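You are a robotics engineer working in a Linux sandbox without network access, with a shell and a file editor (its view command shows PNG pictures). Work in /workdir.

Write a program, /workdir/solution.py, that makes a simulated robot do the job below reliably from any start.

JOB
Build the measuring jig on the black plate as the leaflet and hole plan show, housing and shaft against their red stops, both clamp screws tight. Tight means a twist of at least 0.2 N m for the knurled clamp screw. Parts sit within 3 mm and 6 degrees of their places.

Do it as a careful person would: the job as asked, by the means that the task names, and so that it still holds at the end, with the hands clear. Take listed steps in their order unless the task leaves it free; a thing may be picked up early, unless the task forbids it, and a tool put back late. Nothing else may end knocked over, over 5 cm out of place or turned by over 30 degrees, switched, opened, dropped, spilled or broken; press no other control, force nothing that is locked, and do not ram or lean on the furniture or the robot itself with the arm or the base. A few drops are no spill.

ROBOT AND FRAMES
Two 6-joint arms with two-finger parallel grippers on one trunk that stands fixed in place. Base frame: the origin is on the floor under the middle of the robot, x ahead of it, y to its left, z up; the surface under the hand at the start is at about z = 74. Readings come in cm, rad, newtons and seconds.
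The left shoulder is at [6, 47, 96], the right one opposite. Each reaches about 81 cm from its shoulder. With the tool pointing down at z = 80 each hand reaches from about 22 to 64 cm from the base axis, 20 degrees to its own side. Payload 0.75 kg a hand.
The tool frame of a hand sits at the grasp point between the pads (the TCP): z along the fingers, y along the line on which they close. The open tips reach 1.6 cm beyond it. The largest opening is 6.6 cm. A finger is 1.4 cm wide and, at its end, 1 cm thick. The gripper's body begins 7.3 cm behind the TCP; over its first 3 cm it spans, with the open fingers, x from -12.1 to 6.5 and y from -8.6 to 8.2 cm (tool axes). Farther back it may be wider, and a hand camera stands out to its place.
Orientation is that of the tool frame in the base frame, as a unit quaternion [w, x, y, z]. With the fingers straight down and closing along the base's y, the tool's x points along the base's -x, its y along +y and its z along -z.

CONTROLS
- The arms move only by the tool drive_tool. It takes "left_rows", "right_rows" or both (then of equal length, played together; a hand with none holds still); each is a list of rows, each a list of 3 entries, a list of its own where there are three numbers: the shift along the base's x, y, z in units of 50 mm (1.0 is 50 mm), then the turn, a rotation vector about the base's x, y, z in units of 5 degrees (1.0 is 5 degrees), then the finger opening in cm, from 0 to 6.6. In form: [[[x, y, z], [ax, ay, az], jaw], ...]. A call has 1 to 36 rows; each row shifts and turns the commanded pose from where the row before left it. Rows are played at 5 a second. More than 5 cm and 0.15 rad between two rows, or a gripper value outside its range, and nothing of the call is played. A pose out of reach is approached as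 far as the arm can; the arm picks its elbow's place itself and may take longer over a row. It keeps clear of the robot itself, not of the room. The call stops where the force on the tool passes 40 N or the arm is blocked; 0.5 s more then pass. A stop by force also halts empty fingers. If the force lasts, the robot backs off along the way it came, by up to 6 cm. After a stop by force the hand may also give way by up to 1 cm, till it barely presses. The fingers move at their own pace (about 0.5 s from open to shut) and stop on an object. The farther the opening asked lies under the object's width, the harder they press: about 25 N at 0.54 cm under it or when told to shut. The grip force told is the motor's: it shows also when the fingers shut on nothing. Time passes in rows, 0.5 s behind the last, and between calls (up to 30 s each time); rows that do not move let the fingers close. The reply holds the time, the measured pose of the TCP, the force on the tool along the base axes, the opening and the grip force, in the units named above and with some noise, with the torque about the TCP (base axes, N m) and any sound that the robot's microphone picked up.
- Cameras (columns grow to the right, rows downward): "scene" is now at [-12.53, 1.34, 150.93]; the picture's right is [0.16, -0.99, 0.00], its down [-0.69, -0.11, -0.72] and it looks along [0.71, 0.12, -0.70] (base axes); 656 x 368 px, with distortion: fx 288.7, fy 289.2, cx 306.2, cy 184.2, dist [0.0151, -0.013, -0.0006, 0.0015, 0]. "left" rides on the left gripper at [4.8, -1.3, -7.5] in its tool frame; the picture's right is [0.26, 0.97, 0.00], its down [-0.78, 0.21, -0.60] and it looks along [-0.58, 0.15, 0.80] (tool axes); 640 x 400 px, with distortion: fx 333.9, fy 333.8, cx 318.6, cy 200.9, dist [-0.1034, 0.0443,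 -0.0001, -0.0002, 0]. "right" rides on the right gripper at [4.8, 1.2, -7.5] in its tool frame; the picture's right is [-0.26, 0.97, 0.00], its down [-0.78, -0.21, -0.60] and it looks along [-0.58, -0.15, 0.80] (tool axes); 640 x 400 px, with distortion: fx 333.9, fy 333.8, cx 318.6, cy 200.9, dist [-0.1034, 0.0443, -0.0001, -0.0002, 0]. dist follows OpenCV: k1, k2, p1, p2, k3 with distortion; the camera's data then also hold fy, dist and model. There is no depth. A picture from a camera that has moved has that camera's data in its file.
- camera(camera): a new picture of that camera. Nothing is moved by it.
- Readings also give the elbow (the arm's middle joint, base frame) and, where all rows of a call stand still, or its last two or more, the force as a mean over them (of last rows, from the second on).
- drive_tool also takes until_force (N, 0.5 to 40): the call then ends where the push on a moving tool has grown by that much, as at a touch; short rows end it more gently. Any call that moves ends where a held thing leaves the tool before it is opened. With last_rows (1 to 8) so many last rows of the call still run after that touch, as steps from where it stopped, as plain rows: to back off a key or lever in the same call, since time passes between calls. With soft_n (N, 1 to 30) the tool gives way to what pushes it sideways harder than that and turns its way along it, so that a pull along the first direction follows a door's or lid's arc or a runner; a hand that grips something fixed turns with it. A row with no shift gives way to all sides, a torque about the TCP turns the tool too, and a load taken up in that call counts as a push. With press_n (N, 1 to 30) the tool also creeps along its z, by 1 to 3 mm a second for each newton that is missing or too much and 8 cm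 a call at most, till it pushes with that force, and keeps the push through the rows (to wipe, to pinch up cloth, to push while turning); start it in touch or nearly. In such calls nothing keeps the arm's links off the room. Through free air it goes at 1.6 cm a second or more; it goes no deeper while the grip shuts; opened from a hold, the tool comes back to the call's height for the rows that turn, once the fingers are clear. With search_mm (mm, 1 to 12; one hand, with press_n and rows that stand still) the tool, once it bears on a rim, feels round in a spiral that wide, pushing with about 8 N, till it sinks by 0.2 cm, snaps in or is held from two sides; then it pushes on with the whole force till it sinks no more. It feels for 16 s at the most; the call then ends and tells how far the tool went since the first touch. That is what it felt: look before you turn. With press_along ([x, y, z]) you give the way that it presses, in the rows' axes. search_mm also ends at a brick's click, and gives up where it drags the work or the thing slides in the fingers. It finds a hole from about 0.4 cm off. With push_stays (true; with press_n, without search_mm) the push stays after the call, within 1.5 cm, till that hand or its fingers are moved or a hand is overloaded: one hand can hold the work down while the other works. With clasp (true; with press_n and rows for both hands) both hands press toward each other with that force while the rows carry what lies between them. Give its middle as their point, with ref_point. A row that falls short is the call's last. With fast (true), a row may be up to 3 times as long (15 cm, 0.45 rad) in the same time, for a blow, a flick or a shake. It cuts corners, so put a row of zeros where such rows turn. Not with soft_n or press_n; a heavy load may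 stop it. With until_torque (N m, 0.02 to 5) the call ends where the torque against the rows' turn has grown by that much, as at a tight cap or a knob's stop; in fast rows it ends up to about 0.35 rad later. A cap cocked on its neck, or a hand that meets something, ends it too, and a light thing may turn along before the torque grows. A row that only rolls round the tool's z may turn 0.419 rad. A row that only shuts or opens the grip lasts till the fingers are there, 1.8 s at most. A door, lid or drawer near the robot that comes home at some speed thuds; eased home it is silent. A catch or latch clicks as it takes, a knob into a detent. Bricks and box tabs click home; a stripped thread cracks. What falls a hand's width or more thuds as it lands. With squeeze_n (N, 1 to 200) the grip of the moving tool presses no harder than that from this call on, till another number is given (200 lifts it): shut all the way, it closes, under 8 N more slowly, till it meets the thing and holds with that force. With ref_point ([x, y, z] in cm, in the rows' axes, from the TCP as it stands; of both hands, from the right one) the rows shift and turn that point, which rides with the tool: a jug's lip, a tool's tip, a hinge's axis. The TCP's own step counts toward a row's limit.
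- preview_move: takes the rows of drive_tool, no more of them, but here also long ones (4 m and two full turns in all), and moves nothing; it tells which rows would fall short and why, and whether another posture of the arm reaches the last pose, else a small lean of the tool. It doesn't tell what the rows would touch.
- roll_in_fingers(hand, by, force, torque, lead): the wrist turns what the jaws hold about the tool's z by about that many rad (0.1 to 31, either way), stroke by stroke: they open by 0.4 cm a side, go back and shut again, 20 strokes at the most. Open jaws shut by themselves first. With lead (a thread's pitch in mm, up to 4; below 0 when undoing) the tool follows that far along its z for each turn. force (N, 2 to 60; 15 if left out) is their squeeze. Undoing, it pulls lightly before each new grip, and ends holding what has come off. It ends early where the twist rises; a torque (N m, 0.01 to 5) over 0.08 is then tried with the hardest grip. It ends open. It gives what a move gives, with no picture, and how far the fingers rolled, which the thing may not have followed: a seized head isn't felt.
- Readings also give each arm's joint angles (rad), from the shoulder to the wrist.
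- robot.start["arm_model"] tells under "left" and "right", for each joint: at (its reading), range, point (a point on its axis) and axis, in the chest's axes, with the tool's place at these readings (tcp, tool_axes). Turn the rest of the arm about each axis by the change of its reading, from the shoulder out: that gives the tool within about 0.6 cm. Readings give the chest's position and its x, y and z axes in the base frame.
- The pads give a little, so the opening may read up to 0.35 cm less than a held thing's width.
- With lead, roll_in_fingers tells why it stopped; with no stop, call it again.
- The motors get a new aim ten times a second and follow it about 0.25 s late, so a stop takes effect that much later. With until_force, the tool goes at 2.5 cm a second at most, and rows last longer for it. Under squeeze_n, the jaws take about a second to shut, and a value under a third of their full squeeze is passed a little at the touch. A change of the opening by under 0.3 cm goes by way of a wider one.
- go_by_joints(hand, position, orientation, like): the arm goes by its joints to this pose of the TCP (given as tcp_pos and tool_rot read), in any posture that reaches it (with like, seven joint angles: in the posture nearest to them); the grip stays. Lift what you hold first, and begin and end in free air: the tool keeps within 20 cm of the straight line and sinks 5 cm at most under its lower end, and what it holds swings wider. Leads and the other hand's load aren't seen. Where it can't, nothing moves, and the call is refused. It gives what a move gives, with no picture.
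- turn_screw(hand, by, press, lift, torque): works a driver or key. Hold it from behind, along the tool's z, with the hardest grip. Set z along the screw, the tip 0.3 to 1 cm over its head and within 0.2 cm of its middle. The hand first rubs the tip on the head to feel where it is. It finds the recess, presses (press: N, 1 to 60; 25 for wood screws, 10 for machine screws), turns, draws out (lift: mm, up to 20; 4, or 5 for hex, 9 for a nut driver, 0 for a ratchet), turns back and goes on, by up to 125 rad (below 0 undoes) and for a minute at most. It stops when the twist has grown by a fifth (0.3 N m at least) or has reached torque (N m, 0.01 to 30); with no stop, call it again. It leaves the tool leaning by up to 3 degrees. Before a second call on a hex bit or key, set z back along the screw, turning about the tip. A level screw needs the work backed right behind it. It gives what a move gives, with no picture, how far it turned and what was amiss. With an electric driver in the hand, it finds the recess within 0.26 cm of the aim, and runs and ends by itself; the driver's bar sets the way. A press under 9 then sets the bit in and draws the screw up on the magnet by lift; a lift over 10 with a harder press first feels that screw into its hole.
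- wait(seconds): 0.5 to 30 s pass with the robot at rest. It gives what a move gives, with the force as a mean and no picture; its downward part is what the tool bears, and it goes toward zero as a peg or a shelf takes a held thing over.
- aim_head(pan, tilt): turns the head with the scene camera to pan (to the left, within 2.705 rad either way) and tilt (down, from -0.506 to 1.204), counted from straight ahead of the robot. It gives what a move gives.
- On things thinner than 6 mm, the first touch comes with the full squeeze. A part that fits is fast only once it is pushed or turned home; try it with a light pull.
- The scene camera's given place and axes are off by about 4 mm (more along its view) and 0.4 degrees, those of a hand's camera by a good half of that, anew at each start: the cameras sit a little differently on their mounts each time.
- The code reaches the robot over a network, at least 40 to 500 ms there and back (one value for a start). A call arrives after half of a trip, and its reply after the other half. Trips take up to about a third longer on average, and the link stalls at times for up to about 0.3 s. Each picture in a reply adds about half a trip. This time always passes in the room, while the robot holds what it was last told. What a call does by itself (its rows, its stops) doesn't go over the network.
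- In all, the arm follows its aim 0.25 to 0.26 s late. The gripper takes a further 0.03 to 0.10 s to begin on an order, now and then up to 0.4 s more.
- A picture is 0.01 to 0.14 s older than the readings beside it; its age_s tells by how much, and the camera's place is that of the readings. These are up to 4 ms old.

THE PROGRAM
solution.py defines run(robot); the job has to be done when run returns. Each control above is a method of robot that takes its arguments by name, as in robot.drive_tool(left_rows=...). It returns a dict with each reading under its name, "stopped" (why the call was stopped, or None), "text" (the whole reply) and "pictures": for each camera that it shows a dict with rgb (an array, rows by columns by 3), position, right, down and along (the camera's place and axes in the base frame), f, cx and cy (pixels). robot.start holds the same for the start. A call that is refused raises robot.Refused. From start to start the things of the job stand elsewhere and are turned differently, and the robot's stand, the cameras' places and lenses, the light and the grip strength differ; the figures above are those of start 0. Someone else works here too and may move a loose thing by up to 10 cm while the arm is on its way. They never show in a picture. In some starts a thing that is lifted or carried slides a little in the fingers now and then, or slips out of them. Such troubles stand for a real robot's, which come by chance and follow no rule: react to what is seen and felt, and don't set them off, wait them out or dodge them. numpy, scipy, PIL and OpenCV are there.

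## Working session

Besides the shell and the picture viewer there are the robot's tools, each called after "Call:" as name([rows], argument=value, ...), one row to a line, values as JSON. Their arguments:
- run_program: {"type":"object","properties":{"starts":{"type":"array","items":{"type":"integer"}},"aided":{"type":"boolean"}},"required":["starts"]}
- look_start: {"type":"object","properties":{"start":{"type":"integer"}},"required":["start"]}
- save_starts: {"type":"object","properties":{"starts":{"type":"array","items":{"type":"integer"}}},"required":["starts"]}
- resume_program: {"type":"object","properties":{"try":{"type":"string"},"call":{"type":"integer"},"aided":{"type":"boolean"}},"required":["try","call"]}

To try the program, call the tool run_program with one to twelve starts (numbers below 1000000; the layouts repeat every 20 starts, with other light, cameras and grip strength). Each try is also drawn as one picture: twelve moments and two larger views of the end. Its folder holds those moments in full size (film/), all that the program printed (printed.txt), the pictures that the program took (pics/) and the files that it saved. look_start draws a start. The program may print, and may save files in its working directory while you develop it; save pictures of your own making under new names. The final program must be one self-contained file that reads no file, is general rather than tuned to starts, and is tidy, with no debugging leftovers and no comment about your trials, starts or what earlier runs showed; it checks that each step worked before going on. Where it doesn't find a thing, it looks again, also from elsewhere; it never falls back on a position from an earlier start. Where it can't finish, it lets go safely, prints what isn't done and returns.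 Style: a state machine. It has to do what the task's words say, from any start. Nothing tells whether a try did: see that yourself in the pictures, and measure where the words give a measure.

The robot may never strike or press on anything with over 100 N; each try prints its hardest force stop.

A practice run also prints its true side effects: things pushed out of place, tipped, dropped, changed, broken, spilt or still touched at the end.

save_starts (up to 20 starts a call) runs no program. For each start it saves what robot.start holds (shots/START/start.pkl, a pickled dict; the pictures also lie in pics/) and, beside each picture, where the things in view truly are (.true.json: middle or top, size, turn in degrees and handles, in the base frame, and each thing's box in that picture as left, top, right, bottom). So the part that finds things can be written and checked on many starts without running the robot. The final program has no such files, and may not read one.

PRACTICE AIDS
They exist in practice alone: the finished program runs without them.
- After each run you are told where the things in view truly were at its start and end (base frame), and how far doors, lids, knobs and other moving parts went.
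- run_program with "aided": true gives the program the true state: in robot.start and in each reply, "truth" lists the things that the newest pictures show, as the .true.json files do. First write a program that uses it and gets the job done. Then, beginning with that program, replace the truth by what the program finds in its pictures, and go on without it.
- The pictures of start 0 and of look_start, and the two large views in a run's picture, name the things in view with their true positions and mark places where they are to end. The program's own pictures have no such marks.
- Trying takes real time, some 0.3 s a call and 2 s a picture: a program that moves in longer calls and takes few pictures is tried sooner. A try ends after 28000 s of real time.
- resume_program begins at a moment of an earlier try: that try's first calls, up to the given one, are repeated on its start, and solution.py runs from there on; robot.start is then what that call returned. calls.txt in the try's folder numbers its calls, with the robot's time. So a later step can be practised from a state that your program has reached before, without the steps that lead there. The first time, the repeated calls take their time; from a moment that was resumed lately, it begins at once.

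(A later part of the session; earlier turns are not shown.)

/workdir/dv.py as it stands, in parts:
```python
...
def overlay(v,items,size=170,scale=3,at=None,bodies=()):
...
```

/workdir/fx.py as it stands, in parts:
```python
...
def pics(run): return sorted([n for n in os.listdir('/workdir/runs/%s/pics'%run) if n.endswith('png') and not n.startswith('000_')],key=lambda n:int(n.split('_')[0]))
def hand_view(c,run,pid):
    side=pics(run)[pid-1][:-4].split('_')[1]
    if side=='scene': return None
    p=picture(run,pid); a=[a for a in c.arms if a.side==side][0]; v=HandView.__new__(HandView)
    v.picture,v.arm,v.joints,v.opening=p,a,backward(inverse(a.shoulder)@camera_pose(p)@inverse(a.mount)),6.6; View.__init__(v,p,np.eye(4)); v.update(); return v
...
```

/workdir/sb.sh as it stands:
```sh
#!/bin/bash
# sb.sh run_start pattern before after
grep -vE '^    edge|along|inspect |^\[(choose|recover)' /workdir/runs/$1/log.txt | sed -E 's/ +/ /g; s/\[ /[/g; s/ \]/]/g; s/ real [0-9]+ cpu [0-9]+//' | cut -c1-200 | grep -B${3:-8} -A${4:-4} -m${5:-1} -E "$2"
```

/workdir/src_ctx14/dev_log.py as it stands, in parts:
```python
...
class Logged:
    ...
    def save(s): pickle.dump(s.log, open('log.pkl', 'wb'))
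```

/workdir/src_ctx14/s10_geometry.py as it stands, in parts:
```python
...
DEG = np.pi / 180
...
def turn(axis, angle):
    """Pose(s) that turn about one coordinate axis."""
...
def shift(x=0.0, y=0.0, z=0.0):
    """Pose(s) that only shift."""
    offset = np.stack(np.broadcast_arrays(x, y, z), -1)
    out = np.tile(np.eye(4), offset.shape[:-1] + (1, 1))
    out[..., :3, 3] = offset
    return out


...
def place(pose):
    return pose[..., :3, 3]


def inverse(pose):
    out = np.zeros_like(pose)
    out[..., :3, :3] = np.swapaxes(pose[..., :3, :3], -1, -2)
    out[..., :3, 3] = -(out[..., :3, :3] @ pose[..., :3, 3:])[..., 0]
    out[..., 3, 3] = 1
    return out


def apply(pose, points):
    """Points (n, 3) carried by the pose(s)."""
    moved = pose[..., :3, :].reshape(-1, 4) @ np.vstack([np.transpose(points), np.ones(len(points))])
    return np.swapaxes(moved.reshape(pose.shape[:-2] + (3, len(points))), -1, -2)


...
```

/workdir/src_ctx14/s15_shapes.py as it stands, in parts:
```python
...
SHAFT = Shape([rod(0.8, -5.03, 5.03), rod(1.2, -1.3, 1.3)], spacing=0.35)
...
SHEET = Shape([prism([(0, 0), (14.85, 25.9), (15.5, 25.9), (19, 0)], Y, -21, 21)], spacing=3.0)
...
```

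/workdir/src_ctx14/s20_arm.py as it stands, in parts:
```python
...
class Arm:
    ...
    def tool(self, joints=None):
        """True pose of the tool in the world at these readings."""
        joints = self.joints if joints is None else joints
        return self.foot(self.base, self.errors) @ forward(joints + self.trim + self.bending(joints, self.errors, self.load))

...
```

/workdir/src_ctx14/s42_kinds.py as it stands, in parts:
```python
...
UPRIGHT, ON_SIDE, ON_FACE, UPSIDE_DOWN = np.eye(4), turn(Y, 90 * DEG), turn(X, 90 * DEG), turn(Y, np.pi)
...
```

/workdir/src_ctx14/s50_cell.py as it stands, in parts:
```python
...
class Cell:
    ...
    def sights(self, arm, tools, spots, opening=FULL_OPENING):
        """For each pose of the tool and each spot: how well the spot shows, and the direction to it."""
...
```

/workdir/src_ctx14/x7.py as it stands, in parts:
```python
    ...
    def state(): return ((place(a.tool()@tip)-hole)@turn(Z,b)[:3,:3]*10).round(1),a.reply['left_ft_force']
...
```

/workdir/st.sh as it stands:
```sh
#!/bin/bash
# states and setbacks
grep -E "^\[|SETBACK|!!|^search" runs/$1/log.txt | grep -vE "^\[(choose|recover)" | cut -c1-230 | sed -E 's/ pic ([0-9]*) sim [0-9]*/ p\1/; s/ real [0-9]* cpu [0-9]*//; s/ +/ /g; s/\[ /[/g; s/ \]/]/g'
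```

View /workdir/v.png

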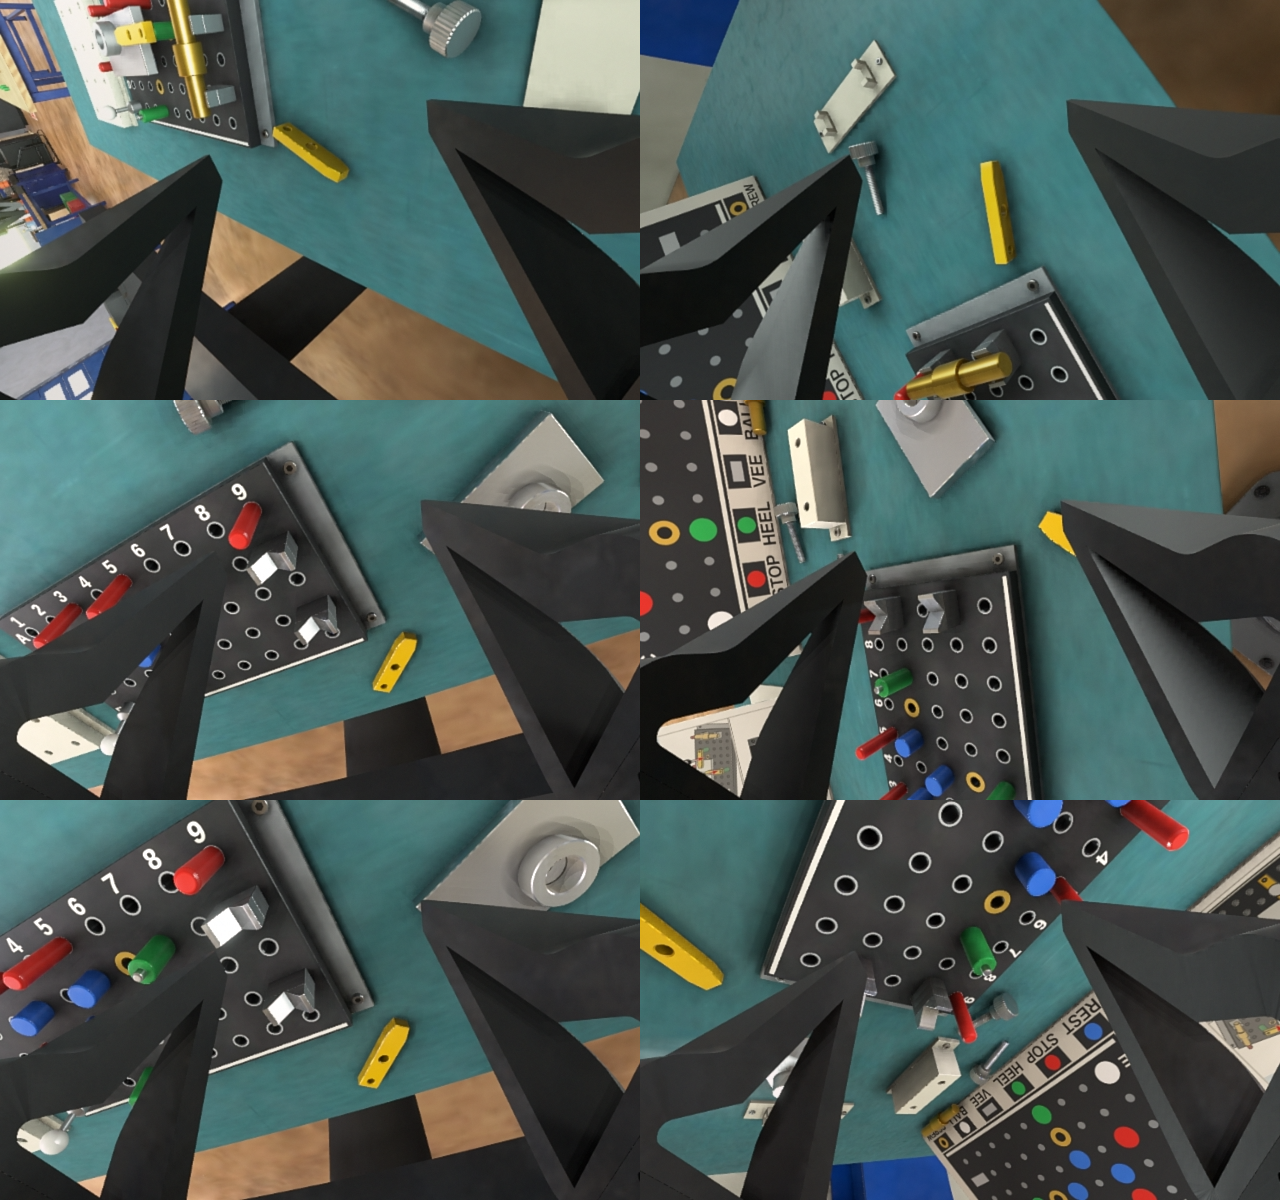

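```bash
cd /workdir; for f in runs/01[6-9]_*/log.txt runs/02*/log.txt; do awk -v F=$f '/^\[fetch\]/{ft=$0} /^\[(fetch|put|shove)\]/{st=$1; c=$3} /!!.*held thing left/{split(F,a,"/"); print a[2], st, "from", c, "at", $2, $3,$4,$5,$6, "|", substr(ft,index(ft,"cpu")+7,75)}' $f; done | sed -E 's/ +/ /g'; grep -c "left the tool" runs/023*/printed.txt; cat src/s15_shapes.py | sed -n 88,178p; cat src/s40_scene.py | sed -n 60,114p
```

```text
016_start0 [put] from 965 at 1120 stopped in row 10 | clamp screw [ -2.66 -18.43 -1.07] > D4 right cost 6.8 lean 29c w2.6
016_start16 [put] from 572 at 574 stopped in row 2 | shaft [ 6.88 -48.63 -0.98] > the vees right cost 0.5 lean 0c w2.4
016_start16 [put] from 1373 at 1374 stopped in row 3 | housing [-13.26 -4.77 -0.72] > the rests left cost 0.1 lean 0d w3.5
017_start13 [put] from 1060 at 1179 stopped in row 23 | clamp screw [-15.89 -2.49 -1.05] > D4 left cost 2.9 lean 25c w2.6
017_start3 [put] from 753 at 877 stopped in row 4 | clamp screw [ 14.52 -15.11 -1.12] > B6 right cost 5.7 lean 28c w2.6
017_start3 [fetch] from 948 at 965 stopped in row 2 | clamp screw [ 6.26 -24. -1.14] > the mat right cost 8.8 lean 2d w2.6
017_start3 [put] from 998 at 1107 stopped in row 23 | clamp screw [ 5.19 -24.94 -1.19] > D4 right cost 3.9 lean 24d w2.6
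018_start2 [fetch] from 1555 at 1573 stopped in row 3 | clamp screw [ 12.9 -33.59 -1.03] > the mat right cost 10.7 lean 28c w2.6
018_start21 [put] from 1186 at 1379 stopped in row 11 | clamp screw [ 3.84 -22.98 -1.07] > D4 right cost 3.7 lean 24c w2.6
018_start21 [put] from 1186 at 1430 stopped in row 2 | clamp screw [ 3.84 -22.98 -1.07] > D4 right cost 3.7 lean 24c w2.6
018_start33 [put] from 655 at 656 stopped in row 9 | housing [-14.83 -3.02 -0.57] > the rests left cost 0.0 lean 1c w3.5
018_start35 [put] from 635 at 637 stopped (right hand): the | shaft [ 1.41 -44.22 -1. ] > the vees right cost 0.6 lean 11d w2.4
019_start30 [put] from 1034 at 1035 stopped in row 9 | strap [-14.72 -25.05 -1.53] > B6 right cost 6.7 lean 45c w1.8
024_start55 [put] from 1218 at 1454 stopped in row 2 | clamp screw [ -6.9 -26.79 -1.18] > D4 right cost 2.8 lean 40d w2.6
024_start57 [put] from 564 at 565 stopped in row 10 | shaft [ -2.8 -49.62 -0.89] > the vees right cost 0.6 lean 11d w2.4
024_start61 [put] from 1287 at 1505 stopped in row 2 | clamp screw [ 3.93 -23.02 -1.13] > D4 right cost 3.7 lean 23c w2.6
024_start62 [fetch] from 830 at 849 stopped in row 2 | vee block [-14.96 11.88 -1.29] > D9 right cost 6.1 lean 45c w2.8
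024_start62 [put] from 1112 at 1114 stopped (right hand): the | strap [-12.82 -27.85 -1.65] > the mat right cost 9.5 lean 0c w1.8
024_start68 [put] from 670 at 672 stopped (right hand): the | shaft [ 9.68 -38.59 -0.99] > the vees right cost 0.6 lean 11d w2.4
runs/023_start41/printed.txt:0
runs/023_start42/printed.txt:0
runs/023_start43/printed.txt:1
runs/023_start44/printed.txt:0
runs/023_start45/printed.txt:0
runs/023_start46/printed.txt:1
runs/023_start47/printed.txt:0
runs/023_start50/printed.txt:0
runs/023_start51/printed.txt:0
runs/023_start52/printed.txt:0
runs/023_start53/printed.txt:0
runs/023_start54/printed.txt:0
        index = np.nonzero((first != second) | (first & self.sharp))[0]
        index = index[self.entry(eye, sight[index], -0.015) > 1 - 0.03 / length(sight[index])]
        across = unit(np.cross(self.tangents[index], sight[index]))
        across *= np.where((across * (self.first + self.second)[index]).sum(1) < 0, -1, 1)[:, None]
        return index, across, np.isinf(self.entry(eye, sight[index] + 0.06 * across))


def box(half_x, half_y, bottom, top):
    return grid([-half_x, half_x], [-half_y, half_y], [bottom, top])


# Parts that go into a hole have their origin where the spigot begins, and z up.
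SPIGOT = lathe((0.32, -1.2), (0.39, -1.05), (0.39, 0))
REST = Shape([SPIGOT, rod(0.9, 0, 2.0, 0.07)])
STOP = Shape([SPIGOT, lathe((0.59, 0), (0.59, 4.25), (0.42, 4.42))])
HEEL = Shape([SPIGOT, rod(0.79, 0, 3.19), lathe((0.3, 3.19), (0.3, 3.68), (0.2, 3.8))])
BALL = Shape([SPIGOT, lathe((0.9, 0), (0.9, 1.4), (0.29, 1.8)), rod(0.29, 1.8, 3.6), sphere(1.0, 4.42)])
VEE = Shape([SPIGOT] + [prism([(0, 0), (side * 1.4, 0), (side * 1.4, 3.0), (side * 1.13, 3.0), (0, 1.87)], Y, -0.7, 0.7)
                        for side in (-1, 1)])
HOUSING = Shape([grid([-4.1, 6.7], [-4.2, 2.4], [0, 1.2]), rod(1.75, 1.2, 2.8)], [(1.07, 2.8, 0, 0, 1)], 0.4)
SHAFT = Shape([rod(0.8, -5.03, 5.03), rod(1.2, -1.3, 1.3)], spacing=0.35)
STRAP = Shape([prism([(x, side * y) for x, y in ((-3.8, 0.6), (-2.65, 0.9), (3.8, 0.9)) for side in (-1, 1)], Z, 0, 1)],
              [(radius, z, x, 0, 2 * z - 1) for radius, x in ((0.45, 0), (0.35, 3)) for z in (0, 1)], 0.3)
SCREW = Shape([lathe((0.31, -4.97), (0.37, -4.9), (0.37, 0)), rod(0.78, 0, 0.9),
               lathe((1.17, 0.9), (1.29, 1.02), (1.29, 2.1))])

# What stays where it is. The plate's origin is on its top, that of the others on the table.
TABLE = -2.0
PLATE = Shape([box(8.25, 14.3, TABLE, 0), box(8.25, 16.4, TABLE, TABLE + 0.35)], spacing=1.0)
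PIN_RACK = Shape([box(10.65, 7.6, 0, 2.1), box(10.65, 9.0, 0, 0.4)], spacing=0.8)
SCREW_RACK = Shape([box(1.5, 5.05, 0, 3.75), box(1.5, 6.6, 0, 0.4)], spacing=0.5)
CRADLE = Shape([box(6.2, 2.2, 0, 0.25)] + [box(0.45, 0.3, 0.25, 1.55) + at for at in grid([-3.8, 3.8], [-1.15, 1.15], [0])],
               spacing=0.5)
SHEET = Shape([prism([(0, 0), (14.85, 25.9), (15.5, 25.9), (19, 0)], Y, -21, 21)], spacing=3.0)

# The robot's own deck (base frame); the foot of an arm and a parked arm (frame of its shoulder).
DECK = Shape([grid([-45, 18.5], [-68, 68], [76, 83.3])], spacing=10.0)
TURRET = Shape([rod(9.5, -13, 4)], spacing=5.0)
PARKED_ARM = Shape([grid([-10, 37], [-10, 10], [-4, 36])], spacing=10.0)

# The finger on the tool's +y side with the gripper shut, and the rest of the hand.
FINGER_PIECES = [np.vstack([grid([-0.25, 0.75], [0.03, 0.28], [1.8]), grid([-2.6, 2.35], [0.6, 3.0], [-5.3]),
                            grid([-2.9, 2.65], [1.2], [-5.3])]),
                 np.vstack([grid([-2.3, 2.2], [0.8, 2.7], [-4.2]), grid([-2.9, 2.85], [0.6, 3.0], [-5.3]),
                            grid([-2.4, 2.4], [0.6, 4.0], [-7.3])])]
FINGERS = {side: Shape([piece * [1, side, 1] for piece in FINGER_PIECES], spacing=0.5) for side in (-1, 1)}


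def finger_bodies(tool, opening):
    return [(shape, tool @ shift(y=side * opening / 2)) for side, shape in FINGERS.items()]


def hull_points(corners, spacing):
    """Points all over the faces of a convex piece, about `spacing` apart."""
    hull, points = ConvexHull(corners), []
    for a, b, c in hull.points[hull.simplices]:
        shares = grid(*[np.linspace(0, 1, int(2 * max(length(b - a), length(c - a)) / spacing) + 2)] * 2)
        points.append(a + shares[shares.sum(1) < 1.001] @ [b - a, c - a])
    points = np.vstack([hull.points[hull.vertices]] + points)
    first = np.unique((points / spacing).round(), axis=0, return_index=True)[1]
    return points[np.union1d(first, np.arange(len(hull.vertices)))]


FINGER_END = grid([-0.25, 0.75], [0.92], [1.15])
FINGER_POINTS = np.vstack([hull_points(np.vstack([FINGER_PIECES[0], FINGER_END]), 0.7), hull_points(FINGER_PIECES[1], 1.5)])
PALM_POINTS = np.vstack([hull_points(grid(*sides), spacing) for *sides, spacing in (
    ([-2.7, 2.2], [-8.6, 8.6], [-10, -7.3], 1.6), ([2.2, 6.5], [-2.9, 2.9], [-10.3, -7.3], 1.5),
    ([-12.1, -6.5], [-2.4, 2.4], [-14.3, -9.7], 2.0), ([-6.5, 2.5], [-3.5, 3.5], [-23, -10], 3.5))])


def hand_points(opening):
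    """Points on the hand in the tool frame, and the room (cm) that each needs around it."""
    finger = FINGER_POINTS + [0, opening / 2, 0]
    points = np.vstack([finger, finger * [1, -1, 1], PALM_POINTS])
    return points, np.interp(points[:, Z], [-10, -5, 1.8], [0.9, 0.35, 0.1])


def clearance(poses, points, needs, bodies, floor=TABLE, enough=1.0):
    """For each pose: how much more room than they need its points have, up to `enough`."""
    if len(poses) > 300:
        return np.concatenate([clearance(some, points, needs, bodies, floor, enough) for some in batches(poses, 300)])
    world, needs = apply(poses, points), np.broadcast_to(needs, len(points))
    room = np.minimum(world[..., Z] - floor - needs, enough)
    for shape, pose in bodies:
        corners = apply(pose, shape.corners)
        low, high = corners.min(0) - enough - 1, corners.max(0) + enough + 1
        i, j = np.nonzero((world[..., Z] < high[Z]) & (world[..., Y] > low[Y]) & (world[..., Y] < high[Y]))
        near = (world[i, j, X] > low[X]) & (world[i, j, X] < high[X])
        i, j = i[near], j[near]
        room[i, j] = np.minimum(room[i, j], shape.distance(apply(inverse(pose), world[i, j])) - needs[j])
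    return room.min(-1)

def find_sheets(view, plate):
    """The poses of the leaflet and the hole plan: pale borders that lean back behind the plate."""
    mat, (red, blue, brightness) = table_cover(view), chroma(view)
    pale = ramp(-np.hypot(red, blue), -0.35, -0.2) * ramp(brightness / np.median(brightness[mat > 0.5]), 0.7, 1.1)
    face = turn(Y, -60 * DEG) @ shift(x=14.85)
    probes = [(grid([-1.6], np.linspace(-19, 19, 7), [0]), mat), (apply(face, frame_points(14.0, 20.2, 7)), pale),
              (apply(face, frame_points(15.9, 22.0, 7)), 1 - pale),
              (apply(face, grid([-13.8, -9, -3], np.linspace(-19, 19, 7), [0])), 1 - mat)]
    poses, sheets = poses_on_table(plate[Z, 3] + TABLE), []
    poses = poses[poses[:, X, 3] > plate[X, 3] + 6]
    for _ in range(2):
        pose, score = best_pose(poses, [(points, seen_as(view, image)) for points, image in probes])
        if score > 0.25:
            sheets.append(pose)
        poses = poses[length(place(poses) - place(pose)) > 30]
    return sheets


def bare_mat(views):
    """A map of where any of the views shows the mat itself."""
    def cover(spots):
        spots = np.c_[spots, np.full(len(spots), TABLE)]
        return np.max([seen_as(view, table_cover(view))(spots) * view.inside(view.pixels(spots))
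                       * (unit(spots - place(view.pose))[:, Z] < -0.35) for view in views], 0)

    bare = Lookup(cover, [-45, -90], [65, 90], 0.4)
    bare.values = cv2.morphologyEx(bare.values, cv2.MORPH_OPEN, np.ones((3, 3)))
    return bare


def mat_outline(bare, known):
    """Corners (x, y) of the mat, as far as it is known or the map shows it."""
    cover = cv2.morphologyEx(np.uint8(bare.values > 0.5), cv2.MORPH_OPEN, np.ones((5, 5)))
    _, labels, stats, _ = cv2.connectedComponentsWithStats(cover)
    areas = stats[1:, cv2.CC_STAT_AREA]
    points = np.vstack([known, bare.points[np.isin(labels, 1 + np.nonzero(areas > 0.1 * areas.max(initial=0))[0]).ravel()]])
    return points[ConvexHull(points).vertices]


def within(outline, points, margin):
    planes = ConvexHull(outline).equations
    return (planes[:, :2] @ points[:, :2].T + planes[:, 2:]).max(0) < -margin


def settle_sheet(pose, bare):
    """Move a sheet to where the bare mat ends before it and beside it."""
    def rim(offset):
        return np.vstack([grid([-offset], np.linspace(-20, 20, 21), [0]),
                          grid([1, 2, 3, 4], [-21 - offset, 21 + offset], [0])])

    moves = grid(np.arange(-3, 3.1, 0.75), np.arange(-3, 3.1, 0.75), np.arange(-10, 11, 2.5) * DEG)
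    probes = [(np.vstack([rim(0.4), rim(1.0)]), lambda points: 0.5 + bare(points)),
              (np.vstack([rim(-0.4), rim(-1.0)]), lambda points: 1.1 - bare(points))]
    return best_pose(pose @ shift(moves[:, 0], moves[:, 1]) @ turn(Z, moves[:, 2]), probes)[0]
```

```bash
cd /workdir; ./st.sh 024_start55 | tail -22; ./sb.sh 024_start55 "held thing left" 60 14 | grep -v sync
```

```text
[inspect] call 888 p147 
[run_down] call 903 p150 
[tighten] call 1015 p155 
[inspect] call 1123 p160 
[fetch] call 1139 p163 clamp screw [14.79 -15.14 -1.14] > the mat right cost 11.5 lean 25d w2.6
[put] call 1158 p166 lean 20d
SETBACK the clamp screw is not where it was 
[search] call 1176 p168 
search 0 2 [] []
[inspect] call 1185 p170 
[fetch] call 1199 p173 clamp screw [-6.9 -26.79 -1.18] > D4 right cost 2.8 lean 40d w2.6
[put] call 1218 p176 lean 40c
[inspect] call 1247 p178 
[run_down] call 1261 p181 
[tighten] call 1334 p185 
 !! 1454 stopped in row 2 (left hand): the held thing left the tool; the commanded pose is now the measured one {'stopped in row 2 (left hand)': 'the held thing left the tool; the commanded pose is now the measured one'}
SETBACK the left arm was stopped: stopped in row 2 (left hand): the held thing left the tool; the commanded pose is now the measured one 
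[inspect] call 1454 p192 
[tighten] call 1470 p195 
[inspect] call 1525 p198 
[withdraw] call 1541 p201 
[report] call 1543 p201 
 sy yaw ?
 trim 7 [-0.15 -0.09 0.01 0.01 -0.03 0.02]
 screw 0.78 [-2.99 3. 4.27] expected 4.30 0.2761926754049739
 stroke 2.45 twist 0.13 [0.07, 0.33, 0.13] [8.6, -9.4, 12.5] [-0.12 0.25 0.62 0.14 -0. 0.29]
 sy yaw ?
 stroke 2.47 twist 0.10 [0.1, 0.09, 0.1] [2.7, -4.0, 13.6] [-0.38 0.96 1.27 0.31 0.28 0.11]
 sy yaw ?
 stroke 2.47 twist 0.07 [0.14, 0.18, 0.07] [7.6, -7.6, 12.1] [0.05 0.49 -1.1 0.35 0.12 0.04]
 sy yaw ?
 trim 7 [0.02 0.06 0.25 0.03 0.01 0.03]
 screw 0.73 [-2.98 2.99 4.19] expected 4.22 0.42620861018445405
 stroke 2.46 twist 0.11 [0.01, 0.11, 0.11] [6.0, -5.1, 12.4] [-0.05 0.41 1.18 0.38 0.15 0.15]
 sy yaw ?
 stroke 2.44 twist 0.14 [0.14, 0.3, 0.14] [8.5, -8.2, 12.3] [0.29 -0. 0.96 0.22 0.1 -0.]
 sy yaw ?
 stroke 2.44 twist 0.05 [0.2, 0.19, 0.05] [8.0, -8.5, 13.4] [0.01 0.69 1.02 0.17 -0.01 -0.08]
 sy yaw ?
 trim 7 [0.29 -0.24 -0.03 -0.01 0. -0.02]
 screw 0.76 [-2.98 2.99 4.13] expected 4.14 0.4160488243922717
 stroke 2.48 twist 0.07 [-0.1, -0.07, 0.07] [3.5, -3.2, 10.1] [0.19 0.22 1.28 0.16 0. 0.06]
 sy yaw ?
 stroke 2.48 twist 0.03 [-0.11, -0.3, 0.03] [-13.8, 16.0, 2.4] [0.57 -0.17 1.53 0.22 0.1 0.14]
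 sy yaw ?
 stroke 2.47 twist 0.08 [0.21, -0.04, 0.08] [-7.9, 9.1, 7.0] [0.02 0.15 0.7 0.43 0.24 -0.12]
 sy yaw ?
 trim 7 [-0.19 0.17 -0.01 0. -0. 0.01]
 screw 0.77 [-2.98 2.99 4.09] expected 4.10 0.43168718263848177
 stroke 2.47 twist 0.03 [0.1, -0.12, 0.03] [-13.4, 15.3, 5.6] [0.15 0.34 1.09 0.37 0.14 -0.01]
 sy yaw ?
 stroke 2.46 twist 0.04 [0.33, 0.25, 0.04] [-3.5, 3.9, 9.6] [0.56 -0.36 1.2 0.37 0.14 -0.12]
 sy yaw ?
 stroke 2.48 twist 0.00 [-0.08, -0.25, 0.0] [-12.7, 14.7, 3.4] [0.57 -0.59 1.42 0.22 0.11 0.3]
 sy yaw ?
 trim 7 [-0.27 -0.26 -0.07 -0. 0.02 -0.]
 screw 0.78 [-2.98 3. 4.06] expected 4.10 0.3599972717711858
 stroke 2.46 twist -0.01 [-0.1, -0.28, -0.01] [-15.5, 16.3, 2.9] [-0.15 -0.13 0.81 0.37 0.16 0.05]
 sy yaw ?
 stroke 2.46 twist 0.22 [0.07, 0.01, 0.22] [-13.0, 12.9, 3.0] [0.46 -0.99 0.97 0.12 0.2 0.87]
 sy yaw ?
 stroke 2.48 twist 0.34 [0.04, 0.1, 0.34] [-6.5, 6.3, -0.1] [1.77 -3.41 0.11 -0.26 -0.22 1.14]
 sy yaw ?
 trim 7 [-0.08 0.51 -0.28 -0.04 -0.1 -0.02]
 screw 0.78 [-2.99 3. 4.04] expected 4.10 0.256971375725358
 stroke 1.92 twist 0.03 [0.04, 0.07, 0.03] [7.2, -8.4, 0.3] [5.47 -9.71 1.1 -1.63 -1.46 -0.58]
 !! 1454 stopped in row 2 (left hand): the held thing left the tool; the commanded pose is now the measured one {'stopped in row 2 (left hand)': 'the held thing left the tool; the commanded pose is no
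SETBACK the left arm was stopped: stopped in row 2 (left hand): the held thing left the tool; the commanded pose is now the measured one 
[inspect] call 1454 pic 192 sim 2471 
 trim 18 [0.12 -0.28 -0.28 0.09 0.05 -0.03]
 trim 14 [-0.27 0.7 0.24 0.07 0.11 -0.04]
 trim 14 [0.29 -0.52 -0.14 0.09 0.05 -0.05]
 apart A5 -0.02
 apart A3 -0.01
 apart C2 -0.04
 apart A9 -0.03
[tighten] call 1470 pic 195 sim 2508 
```

```bash
cd /workdir; ./st.sh 024_start61 | tail -24; ./sb.sh 024_start61 "held thing left" 55 4 | grep -v sync
```

```text
[fetch] call 847 p153 strap [11.49 4.15 -1.51] > B6 left cost 4.2 lean 33c w1.8
[put] call 859 p156 lean 34c
[inspect] call 877 p158 
[fetch] call 890 p161 strap [-13.34 0.97 -1.56] > D4 left cost 1.1 lean 2c w1.8
[put] call 904 p164 lean 0c
[inspect] call 935 p167 
[fetch] call 948 p170 clamp screw [3.83 -32.53 -1.08] > B6 right cost 3.1 lean 25c w2.6
[put] call 967 p173 lean 56d
[inspect] call 987 p175 
[run_down] call 1002 p178 
[tighten] call 1118 p183 
[inspect] call 1254 p189 
[fetch] call 1268 p192 clamp screw [3.93 -23.02 -1.13] > D4 right cost 3.7 lean 23c w2.6
[put] call 1287 p195 lean 56d
[inspect] call 1306 p197 
[run_down] call 1321 p200 
[tighten] call 1396 p204 
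 !! 1505 stopped in row 2 (left hand): the held thing left the tool; the commanded pose is now the measured one {'stopped in row 2 (left hand)': 'the held thing left the tool; the commanded pose is now the measured one'}
SETBACK the left arm was stopped: stopped in row 2 (left hand): the held thing left the tool; the commanded pose is now the measured one 
[inspect] call 1505 p210 
[tighten] call 1518 p213 
[inspect] call 1603 p218 
[withdraw] call 1618 p221 
[report] call 1620 p221 
 sy yaw ?
 stroke 3.81 twist 0.03 [0.13, 0.14, 0.03] [9.6, -11.6, -2.9] [-0.53 -0.28 -1.24 0.02 0.15 0.29]
 sy yaw ?
 trim 13 [-0. 0.03 -0.01 0.08 -0.01 0.04]
 screw 0.86 [-3.02 3. 4.25] expected 4.21 0.17671844408771203
 stroke 2.48 twist 0.09 [-0.07, 0.07, 0.09] [3.4, -3.8, -4.3] [0.08 1.11 0.99 -0.02 0.14 0.32]
 sy yaw ?
 stroke 2.47 twist 0.07 [0.1, 0.3, 0.07] [5.8, -7.1, 1.0] [-0.64 0.94 0.45 0.1 0.26 0.67]
 sy yaw ?
 stroke 2.48 twist 0.06 [0.11, -0.03, 0.06] [4.3, -5.5, -2.1] [0.1 0.86 0.59 0.22 0.03 0.21]
 sy yaw ?
 trim 13 [0.09 0.06 -0.16 0. 0.01 -0.01]
 screw 0.88 [-3.01 3. 4.21] expected 4.20 0.15821215159418964
 stroke 2.48 twist 0.04 [-0.18, -0.1, 0.04] [1.9, -4.0, -2.2] [-0.51 1.02 0.93 0.11 0.03 0.43]
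 sy yaw ?
 stroke 2.45 twist 0.07 [-0.03, -0.21, 0.07] [1.1, -4.7, -1.9] [-0.5 0.98 0.58 -0.01 0.03 0.2]
 sy yaw ?
 stroke 2.46 twist 0.05 [0.02, -0.11, 0.05] [0.8, -2.6, -2.1] [-0.66 1.09 0.55 0.1 0.26 0.31]
 sy yaw ?
 trim 13 [-0.13 -0.13 -0.13 -0.02 -0.02 0.01]
 screw 0.84 [-3.01 3. 4.17] expected 4.16 0.15329974224012144
 stroke 2.48 twist 0.03 [0.41, 0.17, 0.03] [8.5, -9.6, -0.9] [-0.02 0.77 1.38 0.2 0.02 0.32]
 sy yaw ?
 stroke 2.46 twist 0.06 [0.34, 0.26, 0.06] [6.7, -8.7, 0.2] [-1. 0.94 0.64 0.09 0.01 0.22]
 sy yaw ?
 stroke 2.48 twist 0.07 [-0.07, -0.04, 0.07] [3.9, -4.2, -4.0] [-0.33 0.94 0.7 0.08 0.13 0.33]
 sy yaw ?
 trim 13 [0.14 -0.03 0.12 0. 0.02 -0.01]
 screw 0.82 [-3.02 3. 4.11] expected 4.12 0.1820879129002883
 stroke 2.49 twist 0.06 [0.21, 0.19, 0.06] [8.6, -8.8, -1.1] [-0.35 0.61 1.04 0.08 0.27 0.43]
 sy yaw ?
 stroke 2.47 twist 0.06 [0.34, 0.31, 0.06] [8.4, -8.7, 0.6] [-0.4 0.92 0.73 0.09 0.04 0.32]
 sy yaw ?
 stroke 2.44 twist 0.20 [-0.04, -0.15, 0.2] [3.2, -4.7, -4.5] [-0.73 0.74 -1.37 0.09 0.26 1.12]
 sy yaw ?
 trim 13 [0.17 0.31 -0.03 0.01 -0.02 0.01]
 screw 0.88 [-3.01 3. 4.08] expected 4.10 0.11747425259587528
 stroke 2.49 twist 0.15 [0.29, 0.15, 0.15] [9.1, -10.2, -3.0] [1.1 1.45 0.38 -0.01 0.01 1.01]
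 sy yaw ?
 stroke 2.17 twist 0.25 [-0.02, -0.17, 0.25] [-7.8, 4.0, 5.4] [-9.09 1.05 0.04 0.66 1.51 0.77]
 !! 1505 stopped in row 2 (left hand): the held thing left the tool; the commanded pose is now the measured one {'stopped in row 2 (left hand)': 'the held thing left the tool; the commanded pose is no
SETBACK the left arm was stopped: stopped in row 2 (left hand): the held thing left the tool; the commanded pose is now the measured one 
[inspect] call 1505 pic 210 sim 2631 
 trim 16 [-0.38 -0.1 -0.03 -0.13 -0.01 -0.02]
```

```bash
cd /workdir; export OPENBLAS_NUM_THREADS=1; ls runs/024_start68/st | tr '\n' ' '; ./st.sh 024_start68 | grep "^\[search"; cat > t.py <<'E'
from tp import *
run='024_start68'; c=state(run,1182).cell if os.path.exists('runs/%s/st/1182.pkl'%run) else None
P=pics(run); print(P[99:125])
print([place(s) for s in c.sheets],[np.arctan2(s[1,0],s[0,0])/DEG for s in c.sheets]); print(c.seen_mat.round(0).tolist())
true=shift(69.6-46,-35.8-5,-.8)@turn(Z,(-178+90)*DEG)@ON_SIDE
print('shaft in sheet',[apply(inverse(s),apply(true,np.array([[0,0,-5],[0,0,0],[0,0,5.]]))) for s in c.sheets])
V=[(k,hand_view(c,run,k)) for k in range(100,170)]; V=[(k,v) for k,v in V if v]
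seen=[(k,v) for k,v in V if c.sights(v.arm,v.tool[None],place(true)[None])[0][0,0]>.1]
print([(k,round(float(c.sights(v.arm,v.tool[None],place(true)[None])[0][0,0]),2)) for k,v in seen])
save([overlay(v,[(SHAFT,true),(SHEET,c.sheets[np.argmin([s[1,3] for s in c.sheets])])],200,2) for k,v in seen[:9]],3)
E
python3 t.py
```

```text
1082.pkl 113.pkl 1182.pkl 122.pkl 1281.pkl 1381.pkl 1481.pkl 152.pkl 161.pkl 197.pkl 231.pkl 262.pkl 298.pkl 332.pkl 372.pkl 414.pkl 449.pkl 497.pkl 529.pkl 565.pkl 614.pkl 653.pkl 676.pkl 762.pkl 776.pkl 879.pkl 979.pkl 98.pkl start [search] call 113 p22 
[search] call 152 p28 
[search] call 676 p99 
[search] call 776 p122 
[search] call 879 p146 
[search] call 979 p170 
[search] call 1082 p194 
[search] call 1182 p218 
[search] call 1281 p242 
[search] call 1381 p266 
[search] call 1481 p290 
['737_right.png', '741_right.png', '745_right.png', '750_right.png', '753_scene.png', '757_left.png', '761_left.png', '767_right.png', '770_scene.png', '774_left.png', '778_left.png', '784_right.png', '787_scene.png', '791_left.png', '796_left.png', '802_right.png', '805_scene.png', '809_left.png', '813_left.png', '819_right.png', '823_right.png', '827_right.png', '833_left.png', '836_scene.png', '840_left.png', '846_right.png']
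[array([ 23.99, -28.41,  -2.  ]), array([22.32, 18.92, -2.  ])] [np.float64(2.446853788714387), np.float64(2.746853788714386)]
[[-21.0, 65.0], [-21.0, -52.0], [-21.0, -64.0], [-19.0, -65.0], [25.0, -65.0], [44.0, -64.0], [45.0, -63.0], [45.0, -62.0], [46.0, -57.0], [50.0, -2.0], [50.0, 0.0], [50.0, 41.0], [45.0, 63.0], [44.0, 64.0], [41.0, 64.0], [40.0, 65.0]]
shaft in sheet [array([[ -0.88,  -7.36,   1.2 ],
       [ -0.92, -12.36,   1.2 ],
       [ -0.96, -17.36,   1.2 ]]), array([[ -1.52, -54.72,   1.2 ],
       [ -1.58, -59.72,   1.2 ],
       [ -1.65, -64.72,   1.2 ]])]
[]Traceback (most recent call last):
  File "/workdir/t.py", line 10, in <module>
    save([overlay(v,[(SHAFT,true),(SHEET,c.sheets[np.argmin([s[1,3] for s in c.sheets])])],200,2) for k,v in seen[:9]],3)
    ~~~~^^^^^^^^^^^^^^^^^^^^^^^^^^^^^^^^^^^^^^^^^^^^^^^^^^^^^^^^^^^^^^^^^^^^^^^^^^^^^^^^^^^^^^^^^^^^^^^^^^^^^^^^^^^^^^^^^
  File "/workdir/fx.py", line 18, in save
    h=max(i.shape[0] for i in ims); w=max(i.shape[1] for i in ims); S=np.zeros((h*-(-len(ims)//cols),w*cols,3),np.uint8)
ValueError: max() iterable argument is empty
```

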